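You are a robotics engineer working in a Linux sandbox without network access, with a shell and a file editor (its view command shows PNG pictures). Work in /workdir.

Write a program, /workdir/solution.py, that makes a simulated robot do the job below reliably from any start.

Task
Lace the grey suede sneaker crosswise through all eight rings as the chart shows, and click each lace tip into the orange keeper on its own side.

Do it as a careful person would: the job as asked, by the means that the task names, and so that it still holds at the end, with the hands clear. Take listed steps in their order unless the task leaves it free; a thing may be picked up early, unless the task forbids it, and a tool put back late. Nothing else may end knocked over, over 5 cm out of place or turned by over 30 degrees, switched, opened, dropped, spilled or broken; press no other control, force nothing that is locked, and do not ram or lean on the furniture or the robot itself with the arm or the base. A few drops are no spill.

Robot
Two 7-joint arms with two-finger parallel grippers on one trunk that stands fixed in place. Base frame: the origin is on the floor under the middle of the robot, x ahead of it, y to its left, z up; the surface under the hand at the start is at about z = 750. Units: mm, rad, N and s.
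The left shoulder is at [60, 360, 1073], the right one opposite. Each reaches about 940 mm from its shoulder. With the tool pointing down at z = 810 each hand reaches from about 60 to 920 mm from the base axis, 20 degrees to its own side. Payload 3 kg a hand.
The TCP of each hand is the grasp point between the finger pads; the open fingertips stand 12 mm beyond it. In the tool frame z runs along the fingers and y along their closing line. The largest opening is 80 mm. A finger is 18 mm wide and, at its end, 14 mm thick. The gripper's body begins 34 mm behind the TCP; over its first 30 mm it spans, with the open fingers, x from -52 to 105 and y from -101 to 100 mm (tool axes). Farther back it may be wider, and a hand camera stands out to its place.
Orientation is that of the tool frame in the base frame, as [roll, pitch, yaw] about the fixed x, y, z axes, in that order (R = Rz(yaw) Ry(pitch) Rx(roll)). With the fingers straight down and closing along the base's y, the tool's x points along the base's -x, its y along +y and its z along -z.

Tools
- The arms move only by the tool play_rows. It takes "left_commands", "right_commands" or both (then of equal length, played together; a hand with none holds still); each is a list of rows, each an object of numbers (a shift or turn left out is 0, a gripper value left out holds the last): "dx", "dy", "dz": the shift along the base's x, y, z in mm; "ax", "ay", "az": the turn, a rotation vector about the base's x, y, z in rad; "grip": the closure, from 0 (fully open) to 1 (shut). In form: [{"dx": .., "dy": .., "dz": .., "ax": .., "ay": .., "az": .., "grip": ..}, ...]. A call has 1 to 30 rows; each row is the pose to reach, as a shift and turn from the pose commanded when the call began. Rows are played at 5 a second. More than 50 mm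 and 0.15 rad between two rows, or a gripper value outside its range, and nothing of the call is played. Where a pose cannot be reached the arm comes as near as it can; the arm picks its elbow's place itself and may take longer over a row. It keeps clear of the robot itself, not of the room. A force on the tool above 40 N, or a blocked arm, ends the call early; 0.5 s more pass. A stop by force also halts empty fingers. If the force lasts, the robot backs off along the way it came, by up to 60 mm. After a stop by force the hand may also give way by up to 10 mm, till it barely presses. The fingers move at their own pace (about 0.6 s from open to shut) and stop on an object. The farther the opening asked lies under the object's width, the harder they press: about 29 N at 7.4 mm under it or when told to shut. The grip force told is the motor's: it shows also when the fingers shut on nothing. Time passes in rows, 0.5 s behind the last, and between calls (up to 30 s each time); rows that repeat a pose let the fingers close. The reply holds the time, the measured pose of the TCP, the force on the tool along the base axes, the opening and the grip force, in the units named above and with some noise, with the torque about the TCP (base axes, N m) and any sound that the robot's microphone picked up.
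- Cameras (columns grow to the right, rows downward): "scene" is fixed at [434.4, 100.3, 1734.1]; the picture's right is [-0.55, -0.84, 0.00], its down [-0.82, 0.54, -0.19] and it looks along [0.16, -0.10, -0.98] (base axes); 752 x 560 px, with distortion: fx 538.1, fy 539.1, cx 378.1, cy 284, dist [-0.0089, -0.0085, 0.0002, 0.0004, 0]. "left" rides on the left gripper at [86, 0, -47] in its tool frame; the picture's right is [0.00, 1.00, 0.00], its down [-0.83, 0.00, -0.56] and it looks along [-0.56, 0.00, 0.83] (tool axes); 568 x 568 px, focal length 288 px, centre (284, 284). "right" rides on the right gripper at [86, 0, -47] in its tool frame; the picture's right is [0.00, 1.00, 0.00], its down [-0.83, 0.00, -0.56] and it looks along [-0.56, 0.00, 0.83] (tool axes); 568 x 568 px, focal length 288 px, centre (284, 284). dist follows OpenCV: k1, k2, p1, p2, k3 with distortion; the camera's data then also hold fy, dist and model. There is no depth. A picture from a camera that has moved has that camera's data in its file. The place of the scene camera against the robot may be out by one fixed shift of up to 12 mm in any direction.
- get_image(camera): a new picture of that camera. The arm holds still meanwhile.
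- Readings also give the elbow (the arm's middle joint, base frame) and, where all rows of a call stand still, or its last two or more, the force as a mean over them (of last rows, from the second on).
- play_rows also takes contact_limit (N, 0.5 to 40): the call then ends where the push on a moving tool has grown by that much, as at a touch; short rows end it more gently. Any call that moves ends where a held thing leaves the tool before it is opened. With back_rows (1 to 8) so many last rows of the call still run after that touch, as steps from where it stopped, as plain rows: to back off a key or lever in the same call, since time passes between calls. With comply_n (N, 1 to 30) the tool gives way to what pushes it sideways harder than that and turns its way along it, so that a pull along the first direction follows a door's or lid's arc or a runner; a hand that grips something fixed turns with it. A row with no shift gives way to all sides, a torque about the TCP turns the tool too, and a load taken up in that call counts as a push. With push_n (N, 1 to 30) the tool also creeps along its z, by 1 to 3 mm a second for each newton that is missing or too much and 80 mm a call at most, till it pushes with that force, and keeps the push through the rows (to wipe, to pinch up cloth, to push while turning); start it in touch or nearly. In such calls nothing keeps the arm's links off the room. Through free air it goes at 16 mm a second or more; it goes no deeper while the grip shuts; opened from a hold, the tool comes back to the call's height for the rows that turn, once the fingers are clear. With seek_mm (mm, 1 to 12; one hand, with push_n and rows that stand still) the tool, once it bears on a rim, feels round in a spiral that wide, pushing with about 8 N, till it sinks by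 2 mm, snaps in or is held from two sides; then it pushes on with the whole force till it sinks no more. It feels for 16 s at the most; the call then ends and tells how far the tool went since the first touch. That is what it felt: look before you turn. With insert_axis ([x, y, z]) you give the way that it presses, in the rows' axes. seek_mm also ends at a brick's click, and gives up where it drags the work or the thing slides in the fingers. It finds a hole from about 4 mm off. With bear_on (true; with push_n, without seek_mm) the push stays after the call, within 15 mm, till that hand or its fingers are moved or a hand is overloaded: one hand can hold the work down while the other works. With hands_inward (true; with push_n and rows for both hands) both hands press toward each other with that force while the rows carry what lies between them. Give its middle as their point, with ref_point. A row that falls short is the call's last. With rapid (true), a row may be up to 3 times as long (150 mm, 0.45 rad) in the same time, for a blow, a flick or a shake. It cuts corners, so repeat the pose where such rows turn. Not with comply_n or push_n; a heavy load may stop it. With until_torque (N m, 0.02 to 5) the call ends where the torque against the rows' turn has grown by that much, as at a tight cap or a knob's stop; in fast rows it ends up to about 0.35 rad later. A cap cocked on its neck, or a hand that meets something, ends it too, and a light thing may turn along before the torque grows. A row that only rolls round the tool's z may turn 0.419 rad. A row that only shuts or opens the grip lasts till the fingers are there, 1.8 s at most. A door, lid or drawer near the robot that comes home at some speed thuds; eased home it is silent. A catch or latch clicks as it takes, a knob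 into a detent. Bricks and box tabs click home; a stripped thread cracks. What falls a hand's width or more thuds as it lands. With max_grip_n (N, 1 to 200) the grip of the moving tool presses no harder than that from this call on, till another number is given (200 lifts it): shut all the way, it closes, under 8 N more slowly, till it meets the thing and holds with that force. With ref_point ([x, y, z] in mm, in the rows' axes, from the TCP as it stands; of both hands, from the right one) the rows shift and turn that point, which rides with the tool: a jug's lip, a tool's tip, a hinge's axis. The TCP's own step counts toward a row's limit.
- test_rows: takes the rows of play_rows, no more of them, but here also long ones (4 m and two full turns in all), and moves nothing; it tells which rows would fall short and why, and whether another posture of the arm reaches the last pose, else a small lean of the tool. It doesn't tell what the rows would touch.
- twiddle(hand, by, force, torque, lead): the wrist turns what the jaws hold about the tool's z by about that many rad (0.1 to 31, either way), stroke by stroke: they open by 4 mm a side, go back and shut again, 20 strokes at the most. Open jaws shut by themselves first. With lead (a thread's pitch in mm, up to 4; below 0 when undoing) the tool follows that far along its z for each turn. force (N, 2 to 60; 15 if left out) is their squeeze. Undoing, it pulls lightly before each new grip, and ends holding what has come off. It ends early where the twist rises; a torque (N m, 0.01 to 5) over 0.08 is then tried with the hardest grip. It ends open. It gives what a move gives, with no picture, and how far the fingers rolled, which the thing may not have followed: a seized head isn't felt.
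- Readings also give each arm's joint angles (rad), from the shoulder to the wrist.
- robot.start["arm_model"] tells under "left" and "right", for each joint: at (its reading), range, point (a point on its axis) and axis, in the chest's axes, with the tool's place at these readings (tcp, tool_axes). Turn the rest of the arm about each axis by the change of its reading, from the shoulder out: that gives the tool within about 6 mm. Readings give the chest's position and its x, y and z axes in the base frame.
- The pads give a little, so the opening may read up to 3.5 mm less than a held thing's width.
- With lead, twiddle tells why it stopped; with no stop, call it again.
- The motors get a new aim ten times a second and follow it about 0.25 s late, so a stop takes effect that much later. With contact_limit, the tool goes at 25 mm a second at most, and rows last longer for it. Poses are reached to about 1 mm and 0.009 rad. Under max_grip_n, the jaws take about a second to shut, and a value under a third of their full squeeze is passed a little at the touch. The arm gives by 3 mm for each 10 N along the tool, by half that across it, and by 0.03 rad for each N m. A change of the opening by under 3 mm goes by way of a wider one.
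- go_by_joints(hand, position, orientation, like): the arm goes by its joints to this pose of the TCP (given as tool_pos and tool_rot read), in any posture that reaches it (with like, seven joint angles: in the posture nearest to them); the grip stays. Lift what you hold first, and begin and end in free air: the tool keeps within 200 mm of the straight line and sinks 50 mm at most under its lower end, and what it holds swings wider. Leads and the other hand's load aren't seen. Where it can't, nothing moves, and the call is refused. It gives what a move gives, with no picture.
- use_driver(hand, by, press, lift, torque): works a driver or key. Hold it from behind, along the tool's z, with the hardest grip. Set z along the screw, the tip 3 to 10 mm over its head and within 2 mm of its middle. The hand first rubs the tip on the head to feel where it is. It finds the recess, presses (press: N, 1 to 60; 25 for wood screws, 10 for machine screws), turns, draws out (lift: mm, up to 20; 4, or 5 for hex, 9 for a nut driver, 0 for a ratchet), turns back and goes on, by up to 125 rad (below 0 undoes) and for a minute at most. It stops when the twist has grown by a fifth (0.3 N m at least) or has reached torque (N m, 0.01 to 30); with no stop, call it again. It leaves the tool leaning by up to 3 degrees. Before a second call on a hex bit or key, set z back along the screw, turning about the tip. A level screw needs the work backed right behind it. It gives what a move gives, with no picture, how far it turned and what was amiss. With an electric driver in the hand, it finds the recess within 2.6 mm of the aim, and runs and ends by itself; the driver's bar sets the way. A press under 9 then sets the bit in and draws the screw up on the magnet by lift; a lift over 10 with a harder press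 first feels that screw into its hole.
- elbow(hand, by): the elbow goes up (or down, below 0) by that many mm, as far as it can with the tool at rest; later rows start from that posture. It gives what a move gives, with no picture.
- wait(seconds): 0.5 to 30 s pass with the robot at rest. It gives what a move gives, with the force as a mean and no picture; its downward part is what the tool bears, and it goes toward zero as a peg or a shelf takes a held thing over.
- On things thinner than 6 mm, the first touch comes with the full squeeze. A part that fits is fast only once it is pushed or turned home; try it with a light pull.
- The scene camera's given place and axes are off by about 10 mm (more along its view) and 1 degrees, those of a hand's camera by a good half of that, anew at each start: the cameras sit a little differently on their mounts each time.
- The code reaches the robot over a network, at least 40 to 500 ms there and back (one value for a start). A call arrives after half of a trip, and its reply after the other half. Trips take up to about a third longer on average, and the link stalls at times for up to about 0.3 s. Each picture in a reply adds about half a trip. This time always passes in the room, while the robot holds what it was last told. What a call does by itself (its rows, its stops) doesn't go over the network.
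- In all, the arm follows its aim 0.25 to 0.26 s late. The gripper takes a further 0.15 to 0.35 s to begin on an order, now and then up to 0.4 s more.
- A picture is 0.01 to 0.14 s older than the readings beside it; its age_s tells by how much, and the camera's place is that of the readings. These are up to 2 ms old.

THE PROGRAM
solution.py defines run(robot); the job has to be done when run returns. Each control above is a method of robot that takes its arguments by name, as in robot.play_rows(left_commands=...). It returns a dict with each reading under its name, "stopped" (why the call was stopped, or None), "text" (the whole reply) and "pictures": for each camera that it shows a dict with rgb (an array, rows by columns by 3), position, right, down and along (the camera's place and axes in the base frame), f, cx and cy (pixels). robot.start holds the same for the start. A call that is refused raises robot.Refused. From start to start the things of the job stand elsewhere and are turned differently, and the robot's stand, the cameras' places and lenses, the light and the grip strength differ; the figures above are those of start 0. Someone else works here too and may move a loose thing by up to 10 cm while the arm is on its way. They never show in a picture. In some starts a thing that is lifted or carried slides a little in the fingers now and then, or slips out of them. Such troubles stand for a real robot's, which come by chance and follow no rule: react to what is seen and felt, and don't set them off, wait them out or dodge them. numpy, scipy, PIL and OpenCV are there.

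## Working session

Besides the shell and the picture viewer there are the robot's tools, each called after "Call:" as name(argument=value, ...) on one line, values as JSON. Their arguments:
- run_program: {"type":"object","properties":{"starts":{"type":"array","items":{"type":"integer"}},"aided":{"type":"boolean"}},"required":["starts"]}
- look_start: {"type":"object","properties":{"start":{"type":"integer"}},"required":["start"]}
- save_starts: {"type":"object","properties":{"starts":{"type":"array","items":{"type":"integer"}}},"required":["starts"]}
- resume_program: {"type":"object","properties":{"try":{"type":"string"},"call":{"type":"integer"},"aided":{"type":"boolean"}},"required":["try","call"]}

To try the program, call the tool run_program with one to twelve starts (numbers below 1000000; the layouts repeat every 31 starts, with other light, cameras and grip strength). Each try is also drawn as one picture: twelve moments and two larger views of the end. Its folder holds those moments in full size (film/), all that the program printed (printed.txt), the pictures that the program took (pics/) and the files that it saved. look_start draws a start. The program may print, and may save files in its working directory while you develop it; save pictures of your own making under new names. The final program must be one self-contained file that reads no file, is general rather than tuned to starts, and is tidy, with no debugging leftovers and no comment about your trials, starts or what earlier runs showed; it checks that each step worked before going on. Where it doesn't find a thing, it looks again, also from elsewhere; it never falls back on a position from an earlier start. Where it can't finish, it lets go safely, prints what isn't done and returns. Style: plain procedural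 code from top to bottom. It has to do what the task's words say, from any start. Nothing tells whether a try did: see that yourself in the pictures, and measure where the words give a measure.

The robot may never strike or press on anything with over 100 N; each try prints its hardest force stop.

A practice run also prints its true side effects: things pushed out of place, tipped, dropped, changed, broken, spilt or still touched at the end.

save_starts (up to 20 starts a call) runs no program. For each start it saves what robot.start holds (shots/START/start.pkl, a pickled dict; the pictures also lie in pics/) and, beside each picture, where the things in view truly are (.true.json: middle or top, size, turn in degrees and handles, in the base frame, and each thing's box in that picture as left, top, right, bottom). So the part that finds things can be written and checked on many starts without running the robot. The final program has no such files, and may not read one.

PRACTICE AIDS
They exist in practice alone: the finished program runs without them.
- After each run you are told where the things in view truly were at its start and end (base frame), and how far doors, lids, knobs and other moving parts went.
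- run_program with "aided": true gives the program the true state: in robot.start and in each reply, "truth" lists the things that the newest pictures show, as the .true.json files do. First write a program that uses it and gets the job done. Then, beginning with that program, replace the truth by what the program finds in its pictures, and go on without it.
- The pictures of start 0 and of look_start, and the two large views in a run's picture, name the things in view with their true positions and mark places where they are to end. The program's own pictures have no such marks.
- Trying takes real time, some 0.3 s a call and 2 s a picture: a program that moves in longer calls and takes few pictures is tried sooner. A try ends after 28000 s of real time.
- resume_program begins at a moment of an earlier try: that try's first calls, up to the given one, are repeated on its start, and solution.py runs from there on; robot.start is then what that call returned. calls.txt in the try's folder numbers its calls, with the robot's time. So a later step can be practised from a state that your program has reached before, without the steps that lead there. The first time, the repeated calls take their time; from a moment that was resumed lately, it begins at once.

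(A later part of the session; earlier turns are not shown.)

```bash
cd /workdir && cat p2.py
```

```text
def follow_shoe(job, view):
    """Put the frame back on the shoe if this view shows that it has shifted; returns by how much."""
    open_sides = [side for side in (-1, 1) if not job.ends[side].clicked]
    pixels = keeper_holes(view) if len(open_sides) == 2 else last_hole(view, *open_sides)
    if pixels is None:
        return np.inf
    holes = np.array([at_height(view, pixel, KEEPER[2]) for pixel in pixels])
    shift = np.mean(holes - [hole_point(side) for side in open_sides], axis=0)
    turn = np.arctan2(holes[0, 0] - holes[-1, 0], holes[-1, 1] - holes[0, 1])
    moved = max(np.linalg.norm(shift), np.linalg.norm(shift + turn * ROWS[1, 0] * LEFT))
    if moved > 1.0:
        move_frame(job, shift, np.degrees(turn))
    return moved


def measure_shoe(job):
    """Look at the keeper from several sides until the frame is seen to sit on the shoe."""
    for attempt, yaw in enumerate((0, 35, -35, 0, 35, -35, 0, 35)):
        if attempt in (3, 6):
            find_shoe(job)
        if follow_shoe(job, view_keeper(job, yaw, 0, 0, 60, 0, 140)) < 4:
            return
    raise Trouble("the keeper could not be measured")


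# ---------------------------------------------------------------- finding a tip

def brass_marks(view, near):
    """The two end pixels of each slim brass mark that has a tip's size at about that point's distance.

    The stricter colours part a tip from wood, cardboard or reflected light that it touches.
    """
    scale = pixels_per_mm(view, near)
    disc = cv2.getStructuringElement(cv2.MORPH_ELLIPSE, (int(5 * scale) | 1,) * 2)
    marks = []
    for yellow in (0.27, 0.33, 0.39, 0.45):
        mask = cv2.morphologyEx(brass_mask(view, yellow).astype(np.uint8), cv2.MORPH_CLOSE, disc)
        _, labels, stats, _ = cv2.connectedComponentsWithStats(mask)
        for i in np.flatnonzero((stats[:, 4] > 45 * scale ** 2) & (stats[:, 4] < 520 * scale ** 2)):
            pixels = np.argwhere(labels == i)[:, ::-1]
            middle = pixels.mean(0)
            spreads, directions = np.linalg.eigh(np.cov(pixels.T))
            along = (pixels - middle) @ directions[:, 1]
            mark = middle + np.outer([along.min(), along.max()], directions[:, 1])
            known = any(min(abs(mark - other).max(), abs(mark - other[::-1]).max()) < 2 * scale for other in marks)
            if 2.6 < np.sqrt(12 * spreads[0]) / scale < 9.5 and 12 < np.ptp(along) / scale < 60 and not known:
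                marks.append(mark)
    return marks


def crossing(views, pixels):
    """The point nearest to the rays through one pixel of each view, and by how much they miss it."""
    across = [np.eye(3) - np.outer(d, d) for d in map(ray, views, pixels)]
    point = np.linalg.solve(sum(across), sum(a @ view.position for a, view in zip(across, views)))
    return point, sum(np.linalg.norm(a @ (point - view.position)) for a, view in zip(across, views))


def whiteness_beyond(views, end, outward):
    sideways = unit(np.cross(outward, end - views[0].position))
    points = end + np.array([[a * outward + b * sideways for b in (-2, 0, 2)] for a in (3, 5, 7)])
    return np.mean([np.log(sample(view, np.minimum(view.red, view.blue), points).max(1) + 5) for view in views])


def yellowness(views, points):
    return np.mean([np.median(sample(view, (view.red - view.blue) / (view.red + 5), points)) for view in views])


def tip_from_marks(views, marks, heading):
    """The tip whose ends lie at these pixels of the two views, or None; the lace tells its rear from its nose."""
    (nose, nose_miss), (rear, rear_miss) = (crossing(views, pair) for pair in zip(*marks))
    if max(nose_miss, rear_miss) > 3.5 or not 19 < np.linalg.norm(nose - rear) < 42 or not -5 < min(nose[2], rear[2]) < 160:
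        return None
    beyond = np.outer([4, 6, 8, 10], unit(nose - rear))
    if min(yellowness(views, nose + beyond), yellowness(views, rear - beyond)) > 0.4 * yellowness(views, np.linspace(nose, rear, 12)):
        return None
    if max(nose[2], rear[2]) < 10:
        nose, rear = (at_height(views[1], pixel, max((point[2] + TIP_RADIUS) / 2, TIP_RADIUS)) for pixel, point in zip(marks[1], (nose, rear)))
    axis = unit(nose - rear)
    if whiteness_beyond(views, nose, axis) - whiteness_beyond(views, rear, -axis) > 0.35 * axis @ heading:
        nose, rear, axis = rear, nose, -axis
    slant = abs(unit(rear - (views[0].position + views[1].position) / 2) @ axis)
    length = np.linalg.norm(nose - rear) - TIP_RADIUS * slant / max(np.sqrt(1 - slant ** 2), 0.5)
    tip = make_tip(nose - np.clip(length - TIP_LENGTH, -2, 2) / 2 * axis, axis)
    tip.views, tip.length, tip.misfit = views, length, abs(length - TIP_LENGTH) + nose_miss + rear_miss
    return tip


def tips_in(views, near, heading):
    """The tips that both views show, each from the pair of marks that fits it best."""
    pairs = itertools.product(*(brass_marks(view, near) for view in views), (1, -1))
    found = [tip_from_marks(views, (first, second[::order]), heading) for first, second, order in pairs]
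    tips = []
    for tip in sorted(filter(None, found), key=lambda tip: tip.misfit):
        if all(np.linalg.norm(tip.middle - better.middle) > 14 for better in tips):
            tips.append(tip)
    return tips


def hovering(job, position):
    """The position, raised as far as the half-open hand needs to pass over the shoe and a tip standing in the keeper."""
    height = shoe_height(position + grid(range(-28, 29, 2), range(-28, 29, 2), (0,))).max() + 24
    if any(end.clicked for end in job.ends.values()):
        height = max(height, np.interp(np.linalg.norm(position[:2]), (60, 70, 125, 135), (180, 128, 128, 0)))
    return np.r_[position[:2], max(position[2], height)]


def tips_near(job, place, heading, ahead):
    """Take two pictures side by side over a place and return the tips there."""
    centre = np.r_[place[:2], max(100.0, place[2] + 48)]
    axes = easy_axes(job, centre, ahead, 25)
    offsets, views = [axes @ [-25, aside, 0] for aside in (-30, 30)], []
    for offset in offsets:
        centre = brought_in_reach(job, centre + offset, axes) - offset
    if jaw_width(job) > 35:
        set_opening(job, 30)
    for offset in sorted(offsets, key=lambda offset: offset @ (centre - pose(job)[0])):
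        position = hovering(job, centre + offset)
        now, now_axes = pose(job)
        if views or np.linalg.norm((position - now)[:2]) < 70 and now_axes[:, 0] @ axes[:, 0] > 0.8:
            height = max(min(now[2], hovering(job, now * [1, 1, 0])[2]), position[2])
            travel(job, (np.r_[now[:2], max(now[2], height)], now_axes), (np.r_[position[:2], height], axes), (position, axes))
        else:
            hop(job, position, axes, opening=30)
        views.append(look(job))
    return tips_in(views, place, heading)


def survey_marks(job):
    """Survey the shoe and the table round it; yields the place and direction of each brass mark."""
    axes = hand_axes(level(shoulder(job)))
    for along, across in ((-90, 0), (-90, -170), (-90, 170), (-250, 0), (20, -110), (20, 110)):
        hop(job, brought_in_reach(job, np.array([along, across, 290.0]), axes), axes, opening=80)
        view = look(job)
        found = []
        for mark in brass_marks(view, view.position * [1, 1, 0] + [0, 0, 30] - 100 * axes[:, 0]):
            heights = np.arange(130.0, 0.0, -2.0)
            line = np.array([at_height(view, mark.mean(0), height) for height in heights])
            height = heights[np.argmax(heights <= shoe_height(line) + 3)]
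            first, second = (at_height(view, pixel, height) for pixel in mark)
            middle = (first + second) / 2
            known = any(np.linalg.norm(middle - place) < 20 for place, _ in found)
            if np.linalg.norm(middle) < END_LENGTH and np.linalg.norm(first - second) < 60 and not known:
                found.append((middle, unit(second - first)))
        yield found


def own_tip(job, end, tips):
    """Of the tips seen, the one that belongs to this end of the lace."""
    def distance(tip, other):
        return np.linalg.norm(tip.middle - other.middle)

    other = job.ends[-end.home]
    around = grid(range(-30, 31, 10), range(-30, 31, 10), (0,))
    tips = [tip for tip in tips if tip.middle[2] < shoe_height(tip.middle + around).max() + 30]
    if other.clicked:
        tips = [tip for tip in tips if distance(tip, other.tip) > 15]
    else:
        others = min(tips, key=lambda tip: distance(tip, other.tip) - min(distance(tip, end.tip), 70), default=None)
        if others and distance(others, other.tip) < min(70, distance(others, end.tip)):
            other.tip = others
            tips = [tip for tip in tips if distance(tip, others) > 6]
    tips = [tip for tip in tips if np.linalg.norm(tip.rear - row_point(end.rings, end.side)) < free_length(end) + ROW_LENGTH]
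    return min(tips, key=lambda tip: distance(tip, end.tip), default=None)


def search_tip(job, end):
    """Look everywhere for this end's tip; None if it is hidden."""
    for found in survey_marks(job):
        for place, direction in sorted(found, key=lambda mark: np.linalg.norm(mark[0] - end.tip.middle))[:3]:
            outward = direction * np.sign(direction[1] * place[1] + 1e-9)
            tip = own_tip(job, end, tips_near(job, place, np.zeros(3), outward))
            if tip:
                return tip
    return None


def find_tip(job, end):
    """Look at this end's tip until it is seen to lie still; search if it is not where it was left. None if it stays unseen."""
    turns, searched = [0, 0, 50, -50], False
    for _ in range(12):
        tip = own_tip(job, end, tips_near(job, end.tip.middle, end.tip.axis, about(UP, turns[0]) @ end.tip.axis))
        if not tip:
            turns.pop(0)
        if not turns and not searched:
            measure_shoe(job)
            tip, turns, searched = search_tip(job, end), [0, 50, -50], True
            if not tip:
                break
        if not turns:
            break
        if tip:
            moved = max(np.linalg.norm(tip.nose - end.tip.nose), np.linalg.norm(tip.rear - end.tip.rear))
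            end.tip = tip
            if moved < 2.5:
                return tip
    return None


def lies_on_table(tip):
    return max(tip.nose[2], tip.rear[2]) < 6.5 and tip.length > 31


def lies_in_ring(tip, row, side):
    ring = row_point(row, side)
    if side * tip.axis[1] < 0.4:
        return False
    out = (tip.nose[1] - ring[1]) / tip.axis[1]
    return 8 < out < TIP_LENGTH + 4 and np.linalg.norm(tip.nose - out * tip.axis - ring) < 6.5


# ---------------------------------------------------------------- taking and laying down a tip

def finger_points(opening):
    across = np.r_[opening / 2:opening / 2 + FINGER_THICKNESS + 1:2]
    return grid(range(-9, 10, 3), np.r_[-across, across], (FINGER_END,))


def blocked_share(tip, position, axes, opening):
    """How much of the table under and between the fingers is covered by anything but this tip."""
    points = position + grid(range(-10, 11, 2), np.arange(-15 - opening / 2, 15.1 + opening / 2), (FINGER_END,)) @ axes.T
    points[:, 2] = 2
    beside = abs((points - tip.rear) @ np.cross(UP, level(tip.axis)))
    points = points[beside > 5.5 + 0.3 * np.maximum((tip.rear - points) @ tip.axis, 0)]
    return 1 - np.mean(np.max([sample(view, table_mask(view), points) for view in tip.views], axis=0))


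def rear_grasp_pose(tip, upright, yaw=0):
    """For threading, the nose points toward the camera; to be stood upright, away from it."""
    heading = about(UP, yaw) @ level(tip.axis)
    if upright:
        axes = hand_axes(-heading) @ about([0, 1, 0], -KEEPER_LEAN)
        touch, corner = tip.rear, [PAD_HALF, 0, FINGER_END]
    else:
        axes = hand_axes(heading)
        touch, corner = tip.rear + 3.0 * tip.axis, [0, 0, FINGER_END]
    return np.r_[touch[:2], -1.0] - axes @ corner, axes


def plan_rear_grasp(job, tip, upright):
    if not lies_on_table(tip):
        return None
    for yaw, opening in itertools.product((0, 8, -8) if upright else (0, 10, -10, 18, -18, 24, -24, 30, -30), (22, 17, 13)):
        position, axes = rear_grasp_pose(tip, upright, yaw)
        opening += abs(yaw) / 3
        if in_reach(job, position, axes) and body_is_clear(position, axes) and blocked_share(tip, position, axes, opening) < 0.02:
            return position, axes, opening
    return None


def plan_any_grasp(job, tip, misses):
    """The grasp with most room for the fingers, however the tip lies, or None; misses shift it along the tip."""
    best, least, favoured = None, np.inf, (5, 18, 30)[misses // 2 % 3]
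    leans = (0, 18, 35) if tip.middle[2] < 8 else (0,)
    for lean, from_nose, yaw, roll in itertools.product(leans, (1, 5, 12, 18, 25, 32), range(-180, 180, 15), (0, -15, 15)):
        slope = np.clip(np.degrees(np.arcsin(tip.axis[2])) * np.cos(np.radians(yaw)), -20, 20)
        axes = hand_axes(about(UP, yaw) @ level(tip.axis)) @ about([0, 1, 0], slope + lean) @ about([1, 0, 0], roll)
        askew = abs(axes[:, 1] @ tip.axis)
        if askew > 0.55 or lean and not 12 <= from_nose <= 25 + 7 * (abs(yaw) < 90):
            continue
        opening = 12 + 20 * askew
        position = tip.nose - from_nose * tip.axis - 6.5 * axes[:, 2]
        fingers = position + finger_points(opening) @ axes.T
        sunk = max(np.max(shoe_height(fingers) - fingers[:, 2]), 0)
        cost = sunk + 6 * askew + abs(roll) / 15 + abs(from_nose - favoured) / 15 + abs(yaw) / 120
        if sunk < 14 and cost < least and in_reach(job, position, axes) and body_is_clear(position + sunk * UP, axes, margin=3):
            cost += 60 * blocked_share(tip, position, axes, opening) * (tip.middle[2] < 8)
            if cost < least:
                position[2] += max(-1.0 - fingers[:, 2].min(), 0)
                best, least = (position, axes, opening), cost
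    return best


def lower_fingers(job, position, axes, short):
    """Come down gently; a touch may stop the fingers `short` of the place and no more."""
    for _ in range(4):
        touched = travel(job, (position, axes), step=2, contact_limit=3, may_stop=True)
        push = job.reading[job.hand + "_force"][2]
        if touched or push > 2 or -0.8 < pose(job)[0][2] - position[2] < 0.6:
            break
    now, _ = pose(job)
    if now[2] > position[2] + short:
        raise Trouble("something is in the way of the fingers")
    if push > 1.5:
        travel(job, (now + 0.3 * push * UP, axes))


def in_hand(tip, position, axes):
    """Where a tip will sit, in the tool's frame, once the fingers have closed on it at this pose."""
    nose, axis = axes.T @ (tip.nose - position), axes.T @ tip.axis
    from_nose = np.clip((nose - [0, 0, 9]) @ axis, 0, TIP_LENGTH)
    in_jaws = unit(axis * [1, 0, 1])
    return make_tip((nose - from_nose * axis) * [1, 0, 1] + from_nose * in_jaws, in_jaws)


def pinch(job, end, holds, position, axes, opening, short=2.8):
    """Come down on this end's tip or lace and close the fingers firmly on it."""
    on_table = position[2] < 20
< truncated lines 300-448 >
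...long, across, _ = (window @ about(UP, yaw)).transpose(2, 0, 1)
        under_fingers = (abs(along) < 12) & (abs(abs(across) - opening / 2 - 6) < 10)
        front, back = (area_map(lace, (abs(along - edge) < 2) & (abs(across) < opening / 2 - 4)) for edge in (7, -7))
        fits = (np.minimum(front, back) > 8) & (area_map(~bare, under_fingers) < 6) & ~(others & (side != end.side))
        choices += [(merit[i, j] - opening - front[i, j] - back[i, j], points[i, j], yaw, opening)
                    for i, j in 3 * np.argwhere(fits[::3, ::3])]
    grasps = []
    for _, point, yaw, opening in sorted(choices, key=lambda choice: -choice[0]):
        position = np.r_[point[:2], FINGER_END - 1]
        for axes in (hand_axes(way * about(UP, yaw) @ HEEL) for way in (side, -side)):
            new = len(grasps) < 3 and all(np.linalg.norm(position - grasp[0]) > 40 for grasp in grasps)
            if new and in_reach(job, position, axes) and body_is_clear(position, axes, margin=6):
                grasps.append((position, axes, opening))
    return grasps[end.misses // 2 % len(grasps)] if grasps else None


def heap_place(nose):
    """Where slack lace can fall beside the shoe, well away from a tip laid with its nose at this point."""
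    across = max(abs(nose[1]) - 135, 100)
    along = np.sqrt(max(135 ** 2 - (abs(nose[1]) - across) ** 2, 0))
    return np.array([nose[0] + np.copysign(along, -100 - nose[0]), np.copysign(across, nose[1]), 0.0])


def haul_lace(job, end):
    """Lift this end's lace until the tip hangs, let the tip down first and trail the rest away from it.

    Returns whether there was any lace to take.
    """
    grasp = plan_lace_pinch(job, end, end.side) or plan_lace_pinch(job, end, -end.side)
    if grasp is None:
        return False
    position, axes, _ = grasp
    ring, behind = row_point(end.rings, end.side), free_length(end)

    def over(point, height):
        place = np.r_[point[:2], height]
        place = brought_in_reach(job, ring + (place - ring) * min(1, behind / np.linalg.norm(place - ring)), axes)
        return place + max(10 - body_room(place, axes, 12), 0) * UP, axes

    spot = free_spot(job, end, ring, 140, make_tip(np.array([33.0, 0, 10]), HEEL))
    pinch(job, end, holds_lace, *grasp)
    end.tip, end.entered, end.drawn = spot, False, end.rings == 0
    top = over(heap_place(spot.nose), min(ring[2] + behind - 20, 520))
    travel(job, over(position, 140), top, step=5, contact_limit=3.2, may_stop=True)
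    if not holds_lace(job):
        raise Trouble("the lace slipped out of the fingers")
    position, _ = pose(job)
    behind = np.linalg.norm(position - ring) - 10
    hanging = free_length(end) + TIP_LENGTH - behind
    landing, _ = over(spot.nose, hanging)
    trail = min(hanging, 135)
    away = landing + trail * level(heap_place(landing) - landing)
    stops = [over(position, min(position[2], hanging + 40)), (landing, axes), over(away, max(landing[2] - 0.8 * trail, 25)), over(away, 25)]
    travel(job, *stops, step=6, contact_limit=4, may_stop=True)
    end.tip = make_tip(np.r_[landing[:2], TIP_RADIUS], level(landing - away))
    set_opening(job, 20)
    return True


# ---------------------------------------------------------------- lacing

def free_length(end):
    return END_LENGTH - ROW_LENGTH * end.rings


def is_laced(end):
    return end.rings == 4 and end.drawn


def resting_distance(end):
    """How far from its ring a tip is laid aside; a short end lies almost straight."""
    return free_length(end) - 60 if is_laced(end) else 170


def count_ring(end, change):
    end.rings, end.side, end.entered, end.drawn = end.rings + change, -end.side, False, False


def draw_out(job, end):
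    """Take the nose that sticks out of a ring, draw the tip through its middle and lay it on the table."""
    tip, side = end.tip, -end.side
    ring = row_point(end.rings + 1, side)
    axes = hand_axes(side * LEFT, 0.25 * HEEL - UP) @ about([0, 1, 0], np.clip(np.degrees(tip.axis[2]), -17, 0))
    out = (tip.nose[1] - ring[1]) / tip.axis[1]
    clear = PAD_HALF + np.clip(out - 11, 3.5, 6) + (0, 2, -1.5)[end.misses % 3]
    pinch = tip.nose - out * tip.axis + max(clear, out - 5) * unit(tip.axis + axes[:, 0])
    position = pinch - 7 * axes[:, 2]
    spot = free_spot(job, end, ring, 105, in_hand(tip, position, axes))
    grip_tip(job, end, position, axes, 12 + 2 * abs((tip.nose - pinch) @ axes[:, 1]), short=4.5)
    way = unit(side * LEFT + 0.22 * HEEL + 0.08 * UP)
    axes = hand_axes(way, 0.25 * HEEL - UP) @ hand_axes(job.held.axis, UP).T
    out += 2
    for aside, above in ((0.8, 0.5), (3, 2), (-2, 2), (1, -2.5), (0.8, 0.5)):
        centre = ring + aside * HEEL + above * UP
        travel(job, holding(job, centre + (out + 2) * way, axes), step=3)
        if not travel(job, holding(job, centre + (TIP_LENGTH + 28) * way, axes), step=2.5, contact_limit=2.8, may_stop=True):
            break
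        out = TIP_LENGTH - 6
    count_ring(end, 1)
    lay_down(job, end, spot)


def draw_slack(job, end, spare=0.0):
    """Lift the held tip until the lace is snug, or all but `spare`; if it comes out too long, it has missed its last ring."""
    ring, full = row_point(end.rings, end.side), free_length(end)
    position, axes = pose(job)
    foot = np.array([np.clip(position[0], -90, -40), end.side * 120.0, 0.0])

    def lifted(length, axes):
        return foot + UP * (ring[2] + np.sqrt(length ** 2 - np.sum((foot - ring)[:2] ** 2))) - axes @ job.held.rear, axes

    for lean in range(0, 75, 5):
        top_axes = about(np.cross(level(foot - shoulder(job)), UP), lean) @ axes
        if wrist_distance(job, *lifted(full + 30 - spare, top_axes)) < WRIST_REACH - 10:
            break
    stops, length = [(brought_in_reach(job, np.r_[position[:2], 140.0], axes), axes)], 0.0
    for _ in range(5):
        held_back = length < full - 30 and travel(job, *stops, lifted(full - max(30, spare), top_axes), step=5, contact_limit=3.5, may_stop=True)
        if not held_back and spare:
            return
        if not held_back and not travel(job, lifted(full + 30, top_axes), step=2, contact_limit=2.8, may_stop=True):
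            return count_ring(end, -1)
        position, axes = pose(job)
        before, length = length, np.linalg.norm(position + axes @ job.held.rear - ring)
        if length > full - 10 or length > full - 50 and length < before + 2:
            return
        stops = [(np.r_[position[:2], max(position[2] - (15 if length > full - 50 else 40), 140)], axes)]
        travel(job, *stops, step=8)
    other = job.ends[-end.home]
    if other.side == end.side and not other.clicked:
        ring = row_point(other.rings, other.side)
        if abs(np.linalg.norm(position + axes @ job.held.rear - ring) - free_length(other)) < 15:
            end.tip = other.tip
            lay_down(job, other, free_spot(job, other, ring, resting_distance(other), job.held, is_laced(other)), run_in=60)
            raise Trouble("the other end's tip was taken")
    if length < 200:
        raise Trouble("the lace is caught")


def seen_hold(job, view, gripped):
    """The held tip, slid along its own axis to where the camera sees its nose."""
    position, axes = pose(job)
    dome = gripped.nose - TIP_RADIUS * gripped.axis
    outline = dome + TIP_RADIUS * unit(np.cross(LEFT, dome - axes.T @ (view.position - position)))
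    slides = np.arange(-12, 9, 0.25)
    points = outline + np.array([[slide * gripped.axis + aside * LEFT for aside in np.arange(-5, 5.1, 0.25)] for slide in slides])
    labels, _ = ndimage.label(sample(view, brass_mask(view), position + points @ axes.T) > 0.5)
    brass = labels == 1 + np.argmax(np.bincount(labels.ravel(), minlength=2)[1:])
    slide = max(slides[brass.sum(1) > 5], default=-np.inf)
    if abs(slide) > 7:
        raise Trouble("the tip has slid in the fingers")
    return make_tip(gripped.nose + 0.8 * slide * gripped.axis, gripped.axis)


def survey_shoe(job, place, axes):
    """With a tip in hand, look down at the keeper until the frame is seen to sit on the shoe."""
    for nudge in (0 * HEEL, 0 * HEEL, 25 * HEEL, -15 * HEEL + 25 * axes[:, 0], 10 * HEEL - 30 * axes[:, 0]):
        travel(job, (brought_in_reach(job, place + nudge, axes), axes), step=15)
        if follow_shoe(job, look(job)) < 5:
            return
    raise Trouble("the keeper is not where it was")


def push_nose(job, centre, axes):
    """Push the held tip along its own axis through the middle of a ring; returns how far its nose got."""
    axis = axes @ job.held.axis
    out = min(17.5, job.held.nose[0] - PAD_HALF - 3.5)
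    for _ in range(3):
        touched = travel(job, holding(job, centre + out * axis, axes), step=2.5, contact_limit=4, may_stop=True)
        position, now_axes = pose(job)
        depth = (position + now_axes @ job.held.nose - centre) @ axis
        if not touched or not 2.5 < depth <= 13:
            break
    return depth


def put_through(job, end):
    """Bring the held tip across the shoe and leave it balanced in the next ring, pushed in from the inside."""
    row, side, gripped = end.rings + 1, -end.side, job.held
    ring = row_point(row, side)
    gap = (ROWS[row - 1, 0] + ring[0]) / 2
    fingers = (0.42 if row == 4 else 0.3) * HEEL - UP
    straight = hand_axes(side * LEFT + 0.05 * HEEL - RING_DIP * UP, fingers)
    aimed = hand_axes(side * LEFT + 0.18 * HEEL - RING_DIP * UP, fingers)
    across = hand_axes(level(straight[:, 0]))
    over = np.array([gap + 1, ring[1] - side * 3.5, ring[2] + 18])
    travel(job, (brought_in_reach(job, np.array([gap - 10, -side * 150, 215.0]), across), across), step=20)
    for higher in (0.0, 2.5, -2.0):
        survey_shoe(job, np.array([max(gap, -85), -side * 60, 205.0]), across)
        travel(job, holding(job, over - 60 * across[:, 0] + 12 * UP, straight), holding(job, over, straight), step=12)
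        job.held = seen_hold(job, look(job), gripped)
        centre = ring - (1.0 if row == 4 else 0.0) * HEEL + higher * UP
        before = holding(job, centre - 3.8 * aimed @ job.held.axis, aimed)
        travel(job, holding(job, over, straight), step=4)
        if not travel(job, holding(job, over - 17 * UP, straight), before, step=3, contact_limit=6, may_stop=True):
            settle(job, *before, point=job.held.nose)
            if push_nose(job, centre, aimed) > 13:
                release(job, end, 9)
                end.entered = True
                position, axes = pose(job)
                return travel(job, (position - 28 * axes[:, 2], axes), step=7)
            travel(job, before, step=4)
        position, axes = pose(job)
        travel(job, (position - 30 * axes[:, 2], axes), step=6)
    raise Trouble("the tip does not go through the ring")


# ---------------------------------------------------------------- the keeper

def keeper_axes(job, side):
    """The hand lying on its side with the held tip upright, turned as the wrist allows and so that its body has most room."""
    turns = range(-110, -19, 2) if job.hand == "right" else [*range(-80, -59, 2), *range(20, 81, 2)]
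    choices = []
    for turn in turns:
        ahead = about(UP, turn) @ level(-shoulder(job))
        position, axes = holding(job, hole_point(side) - HOLE_DEPTH * UP, hand_axes(UP, ahead) @ hand_axes(-job.held.axis, UP).T)
        stretch = max(wrist_distance(job, position + 60 * UP, axes) - WRIST_REACH + 10, 0)
        over_other_hole = side * ahead[1] > 0.35
        choices.append((min(body_room(position, axes, 3), 30) - stretch - abs(abs(turn) - 60) / 20 - 1000 * over_other_hole, axes))
    return max(choices, key=lambda choice: choice[0])[1]


def press_home(job, point, axes):
    """Lower the held tip onto a point of the keeper and on into it; returns whether it clicked."""
    job.heard = ""
    above = holding(job, point + 4 * UP, axes)
    if not travel(job, above, step=5, contact_limit=9, may_stop=True):
        settle(job, *above, point=job.held.nose)
        for beyond in (-3, 0.5, 2, 3.5, 5, 7):
            touched = travel(job, holding(job, point - (HOLE_DEPTH + beyond) * UP, axes), step=1.2, contact_limit=9, may_stop=True)
            if heard_click(job) or touched and beyond < 0:
                break
    return heard_click(job)


def click_in(job, end):
    """Stand the held tip upright and press it into the hole on its side, feeling round for it, until it clicks."""
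    hole, axes = hole_point(end.home), keeper_axes(job, end.home)
    ahead = level(axes[:, 2])
    downward = hand_axes(ahead)
    travel(job, (brought_in_reach(job, np.array([-45, end.home * 120, 250.0]), downward), downward), step=20)
    survey_shoe(job, np.array([-20, 0, 235.0]) - 50 * downward[:, 0] + 15 * end.home * LEFT, downward)
    travel(job, holding(job, hole + 75 * UP - 30 * ahead, axes), holding(job, hole + 25 * UP, axes), step=12)
    for offset in [np.zeros(3)] + [2.8 * about(UP, angle) @ ahead for angle in (180, 60, 300, 120, 240, 0)]:
        end.clicked = press_home(job, hole + offset - 0.8 * ahead, axes)
        position, now_axes = pose(job)
        if end.clicked:
            job.travel_height = TRAVEL_HEIGHT + 65
            release(job, end, 11)
            back = position - 45 * now_axes[:, 2]
            return travel(job, (back, now_axes), (back - 30 * ahead + 100 * UP, now_axes), step=8)
        clear = max(position[2], holding(job, hole, axes)[0][2]) + 6
        travel(job, (np.r_[position[:2], clear], axes), step=5)
    travel(job, holding(job, hole + 45 * UP, axes), step=6)
    raise Trouble("the tip does not click into the keeper")


def stands_in_keeper(view, side):
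    """Whether metal rises from that hole and turns into white lace at the height of a tip pushed home."""
    top = TIP_LENGTH - HOLE_DEPTH
    sideways = level(np.cross(UP, hole_point(side) - view.position))
    heights = np.arange(0.0, top + 5)
    points = np.array([[hole_point(side) + height * UP + aside * sideways for aside in range(-3, 4)] for height in heights])
    red, blue = sample(view, view.red, points), sample(view, view.blue, points)
    metal = ((blue < 0.6 * red) & (red > 25)).sum(1) >= 3
    lace = ((blue > 0.75 * red) & (blue > 0.75 * np.median(red[heights < 5]))).sum(1) >= 2
    return metal[heights < top - 9].mean() > 0.75 and lace[heights > top].mean() > 0.7


def check_keeper(job):
    """Look at the keeper from several sides; a tip that is not seen in it is searched for, to be clicked in again."""
    unseen = list(job.ends.values())
    for yaw in (0, 40, -40, 75, -75):
        if unseen:
            view = view_keeper(job, yaw, 0, 0, 140, 0, 150)
            unseen = [end for end in unseen if not stands_in_keeper(view, end.home)]
    for end in unseen:
        tip = search_tip(job, end)
        if tip and np.linalg.norm(tip.middle - hole_point(end.home)) > 25:
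            end.tip, end.clicked = tip, False
        else:
            print(f"The {SIDE_NAMES[end.home]} tip has clicked and lies nowhere else, but is not plainly seen in the keeper.")
```

```bash
cd /workdir && cat p3.py spy.py ev.py
```

```text
# ---------------------------------------------------------------- the job

def free_tip(job, end, seen):
    """Bring a tip that lies badly onto the open table, by the tip itself or by its lace; a miss changes the way."""
    on_shoe = end.drawn and end.tip.middle[2] > 15
    ways = [haul_lace] if not seen else [haul_lace, shift_tip] if (end.misses + on_shoe) % 2 else [shift_tip, haul_lace]
    if not any(way(job, end) for way in ways):
        end.misses = 0
        raise Trouble("a lace tip lies where the hand cannot take it" if seen else "a lace tip is not to be seen")


def next_step(job, end):
    """Look at this end's tip and do the next thing that its place calls for."""
    unwind_shoulder(job)
    tip = find_tip(job, end)
    if tip is None:
        return free_tip(job, end, seen=False)
    if end.entered and lies_in_ring(tip, end.rings + 1, -end.side):
        return draw_out(job, end)
    if end.entered and -end.side * tip.rear[1] > ROWS[0, 1]:
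        count_ring(end, 1)
    end.entered = False
    laced = is_laced(end)
    grasp = plan_rear_grasp(job, tip, upright=laced) if end.misses < 2 else None
    if grasp is None:
        return free_tip(job, end, seen=True)
    if end.rings == 4 and not laced:
        parking = free_spot(job, end, row_point(4, end.side), free_length(end) - 60, in_hand(tip, *grasp[:2]), upright=True)
    grip_tip(job, end, *grasp)
    if end.drawn:
        position, axes = pose(job)
        travel(job, (brought_in_reach(job, np.r_[position[:2], 150.0], axes), axes), step=12)
    else:
        # The first end's long first loop would fall on the other end, so part of it waits for the next ring.
        draw_slack(job, end, spare=140.0 if end.home == 1 and end.rings == 1 else 0.0)
        end.drawn = True
    if laced:
        click_in(job, end)
    elif end.rings == 4:
        lay_down(job, end, parking, run_in=60)
    else:
        put_through(job, end)


def let_go(job, end):
    """After a mishap: lay down a tip that is still held, or note where it has fallen, and rise clear."""
    job.reading = listen(job, job.robot.wait(seconds=1))
    if job.held is not None and holds_tip(job):
        try:
            spot = free_spot(job, end, row_point(end.rings, end.side), resting_distance(end), job.held, is_laced(end))
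            lay_down(job, end, spot, run_in=70)
        except (Trouble, job.robot.Refused) as trouble:
            print(f"The tip could not be laid down: {trouble}.")
    if job.held is not None:
        release(job, end, 14)
        if not end.entered:
            below = np.r_[end.tip.middle[:2], shoe_height(end.tip.middle) + TIP_RADIUS]
            end.tip = make_tip(below + TIP_LENGTH / 2 * level(end.tip.axis), level(end.tip.axis))
    set_opening(job, 14)
    position, axes = pose(job)
    travel(job, (brought_in_reach(job, position - 30 * axes[:, 2], axes), axes), step=8, may_stop=True)


def unfinished_end(job):
    """The left end is laced first; then the right end is laced and clicked in, and the left one last."""
    left, right = job.ends[1], job.ends[-1]
    return left if not is_laced(left) else right if not right.clicked else left if not left.clicked else None


def loose_end(side):
    """An end of the lace before any ring; its tip is first looked for on the table beside the toe."""
    beside_toe = make_tip(np.array([ROWS[0, 0] - TIP_LENGTH, side * 130, TIP_RADIUS]), -HEEL)
    return SimpleNamespace(home=side, side=side, tip=beside_toe, rings=0, entered=False, drawn=True, clicked=False, misses=0)


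def lace_shoe(job):
    mishaps = 0
    for _ in range(MOST_STEPS):
        end = unfinished_end(job)
        if end is None or mishaps > MOST_MISHAPS:
            break
        try:
            next_step(job, end)
            if unfinished_end(job) is None:
                check_keeper(job)
        except (Trouble, job.robot.Refused) as trouble:
            print(f"Trying again: {trouble}.")
            mishaps += 1
            try:
                let_go(job, end)
                if unfinished_end(job):
                    measure_shoe(job)
            except (Trouble, job.robot.Refused) as trouble:
                print(f"While recovering: {trouble}.")


def withdraw(job):
    """Open the fingers and take the hand clear of the shoe and the lace."""
    job.held = None
    try:
        set_opening(job, 14)
        park(job, job.hand)
    except (Trouble, job.robot.Refused) as trouble:
        print(f"The arm could not be drawn back: {trouble}.")


def report(job):
    if not job.ends:
        print("Not done: the lacing was not begun.")
    for side, end in job.ends.items():
        if not end.clicked:
            print(f"Not done: the {SIDE_NAMES[side]} end is through {end.rings} of its 4 rings, and its tip is not in the keeper.")


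def run(robot):
    job = SimpleNamespace(robot=robot, reading=robot.start, hand="left", shoulder=shoulder_place(robot, "left"),
                          origin=TABLE_HEIGHT * UP, axes=np.eye(3), mount=np.zeros(6), held=None, ends={},
                          heard="", travel_height=TRAVEL_HEIGHT)
    try:
        choose_arm(job)
        calibrate(job)
        job.ends = {side: loose_end(side) for side in SIDE_NAMES}
        lace_shoe(job)
    except (Trouble, robot.Refused) as trouble:
        print(f"Giving up: {trouble}.")
    withdraw(job)
    report(job)


# ======================= development logging =======================
import inspect, pickle, traceback, time
np.set_printoptions(precision=1, suppress=True, linewidth=220)
LOG = open('log.txt', 'w')
DEV = SimpleNamespace(n=0, job=None)
_print = print
def print(*a):
    _print(*a, file=LOG, flush=True)
def state():
    j = DEV.job
    def tp(t): return None if t is None else (t.nose.tolist(), t.axis.tolist())
    return dict(hand=j.hand, shoulder=j.shoulder.tolist(), origin=j.origin.tolist(), axes=j.axes.tolist(), mount=j.mount.tolist(), held=tp(j.held), travel_height=j.travel_height,
                ends={s: {k: (tp(v) if k == 'tip' else (v.item() if isinstance(v, np.generic) else v)) for k, v in vars(e).items()} for s, e in getattr(j, 'ends', {}).items()})
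def restore(robot, st):
    def tp(t): return None if t is None else make_tip(np.array(t[0]), np.array(t[1]))
    job = SimpleNamespace(robot=robot, reading=robot.wait(seconds=0.5), hand=st['hand'], held=tp(st['held']), heard='', travel_height=st.get('travel_height', 165.), **{k: np.array(st[k]) for k in ('shoulder', 'origin', 'axes', 'mount')})
    job.ends = {s: SimpleNamespace(**{k: (tp(v) if k == 'tip' else v) for k, v in e.items()}) for s, e in st['ends'].items()}
    return job
STATES = open('states.txt', 'w')
class Spy:
    def __init__(s, robot): s.r = robot; s.start = robot.start; s.Refused = robot.Refused
    def __getattr__(s, name):
        def call(**kw):
            names = []
            f = inspect.currentframe().f_back
            while f and f.f_code.co_name != 'run':
                if 'job' in f.f_locals: DEV.job = f.f_locals['job']
                if f.f_code.co_name not in ('play', 'travel', 'look', '<listcomp>', 'main', 'hop', 'next_step', 'lace_shoe'): names.append(f.f_code.co_name)
                f = f.f_back
            if DEV.job: _print(DEV.n, repr(state()), file=STATES, flush=True)
            r = getattr(s.r, name)(**kw); DEV.n += 1; j = DEV.job
            tag = '<'.join(names[:3])
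            if name == 'get_image':
                tr = [((j.axes.T @ (np.array(t['centre']) - j.origin)).round().tolist(), t.get('tilt')) for t in r.get('truth') or [] if 'tip' in t['name']] if j else ''
                print(DEV.n, 'PIC', tag, tr)
            elif j and j.hand + '_tool_pos' in r:
                h = j.hand; p, R = pose(SimpleNamespace(**{**vars(j), 'reading': r}))
                extra = [l for l in r['text'].split('\n') if l and not l.startswith(('left', 'right', 'chest', 'clock', 'stops so far'))]
                print(DEV.n, 't%.0f' % r['clock'], tag, 'p', p, 'az %.0f' % np.degrees(np.arctan2(R[1, 0], R[0, 0])), 'F', j.axes.T @ r[h + '_force'], 'w', r[h + '_grip_width'], 'g', r[h + '_gripper_force'], 'q %.1f,%.1f,%.1f,%.1f' % tuple(r[h + '_joint angles'][i] for i in (0, 1, 2, 6)), r['stopped'] or '', extra or '')
            return r
        return call
_settle = settle
def settle(job, position, axes, point=np.zeros(3), tolerance=0.7):
    _settle(job, position, axes, point, tolerance); p, R = pose(job)
    print('   settled', p + R @ point - position - axes @ point, np.degrees(Rotation.from_matrix(R @ axes.T).as_rotvec()))
_find_tip = find_tip
def find_tip(job, end):
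    t = _find_tip(job, end)
    if t is None: return print('   NOTIP', end.home)
    print('   TIP', end.home, 'rings', end.rings, 'nose', t.nose, 'mid', t.middle, 'axis', (t.axis * 100).round(), 'len %.1f' % t.length); return t
_grip_tip = grip_tip
def grip_tip(job, *a, **k):
    _grip_tip(job, *a, **k); print('   HELD', job.held.nose, (job.held.axis * 100).round())
def run(robot):
    try: main(Spy(robot))
    except Exception:
        _print(traceback.format_exc()[-120:]); print(traceback.format_exc())
    _print('calls', DEV.n, 'cpu %.0f' % time.process_time())
_draw_slack = draw_slack
def draw_slack(job, end, **a):
    r = _draw_slack(job, end, **a); p, R = pose(job)
    print('   DRAWN', end.rings, 'len %.0f' % np.linalg.norm(p + R @ job.held.rear - row_point(end.rings, end.side)))
    return r
_follow_shoe = follow_shoe
def follow_shoe(job, view):
    o, a = job.origin, job.axes; m = _follow_shoe(job, view)
    print('   shoe', a.T @ (job.origin - o), '%.1f' % min(m, 999)); return m
_seen_hold = seen_hold
def seen_hold(job, view, gripped):
    t = _seen_hold(job, view, gripped); print('hold %.1f' % ((t.nose - gripped.nose) @ gripped.axis / 0.8)); return t
_report = report
def report(job):
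    _report(job); _print([(e.rings, e.clicked) for e in job.ends.values()])
MOST_MISHAPS = 6
import sys,re
# events only
for run in sys.argv[1:]:
    print('==',run); n=0; out=[]; last=None
    for l in open(f'runs/{run}/log.txt'):
        l=re.sub(r'\s+',' ',l.strip()).replace('[ ','[').replace(' ]',']')
        m=re.match(r'(\d+) (\S+) (\S*)',l)
        if m:
            n=int(m[1]); tag=m[3].split('<')[0]
            if 'stopped in' in l and 'left the tool' not in l:
                p=[round(float(x)) for x in re.search(r'p \[(.*?)\]',l)[1].split()]; hard='at 40 N (' in l
                if hard or not(tag in('lower_fingers','lay_down') and p[2]<(16 if tag=='lower_fingers' else 19) or tag=='draw_slack'): out.append(f"{n}:{tag[:6]}!{'40N' if hard else ''}({','.join(map(str,p))})")
            h=re.search(r"heard: ([^']*)",l)
            if h: out.append(f'{n}:{h[1]}')
            if m[2]=='PIC' and m[3].startswith('lace_on_table') and (not out or out[-1]!='HAUL'): out.append('HAUL')
            if tag=='free_spot' and 'shift_tip' in m[3] and m[2]=='PIC' or m[2]=='PIC' and m[3].startswith('free_spot<shift'): out.append('SHIFT')
        elif l.startswith('TIP'):
            m=re.match(r'TIP (\S+) rings (\d) nose \[(.*?)\]',l); p=[round(float(x)) for x in m[3].split()]
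            ring=p[2]>60 and 34<abs(p[1])<52
            t=f"{'A' if m[1]=='1' else 'B'}{m[2]}"+('r' if ring else f"({p[0]},{p[1]}{','+str(p[2]) if abs(p[2]-2)>3 else ''})")
            out.append(t if ring and '-n' not in sys.argv else f'{n}:{t}')
        elif l.startswith('NOTIP'): out.append(f'{n}:NOTIP')
        elif l.startswith('DRAWN'):
            d=int(l.split()[-1])-(0,536,465,394,323)[int(l.split()[1])]
            if abs(d)>6 and abs(d+146)>4: out.append('len%+d'%d)
        elif l.startswith('shoe') and float(l.split()[-1])>2.5: out.append('shoe'+l.split()[-1])
        elif l.startswith(('Trying','While','The ','Not done','Giving')) or l.startswith('unseen') and '[]' not in l or 'Error' in l: out.append(f"**{n}:{l.replace('Trying again: ','')[:50]}**")
    print(' '.join(out))
```

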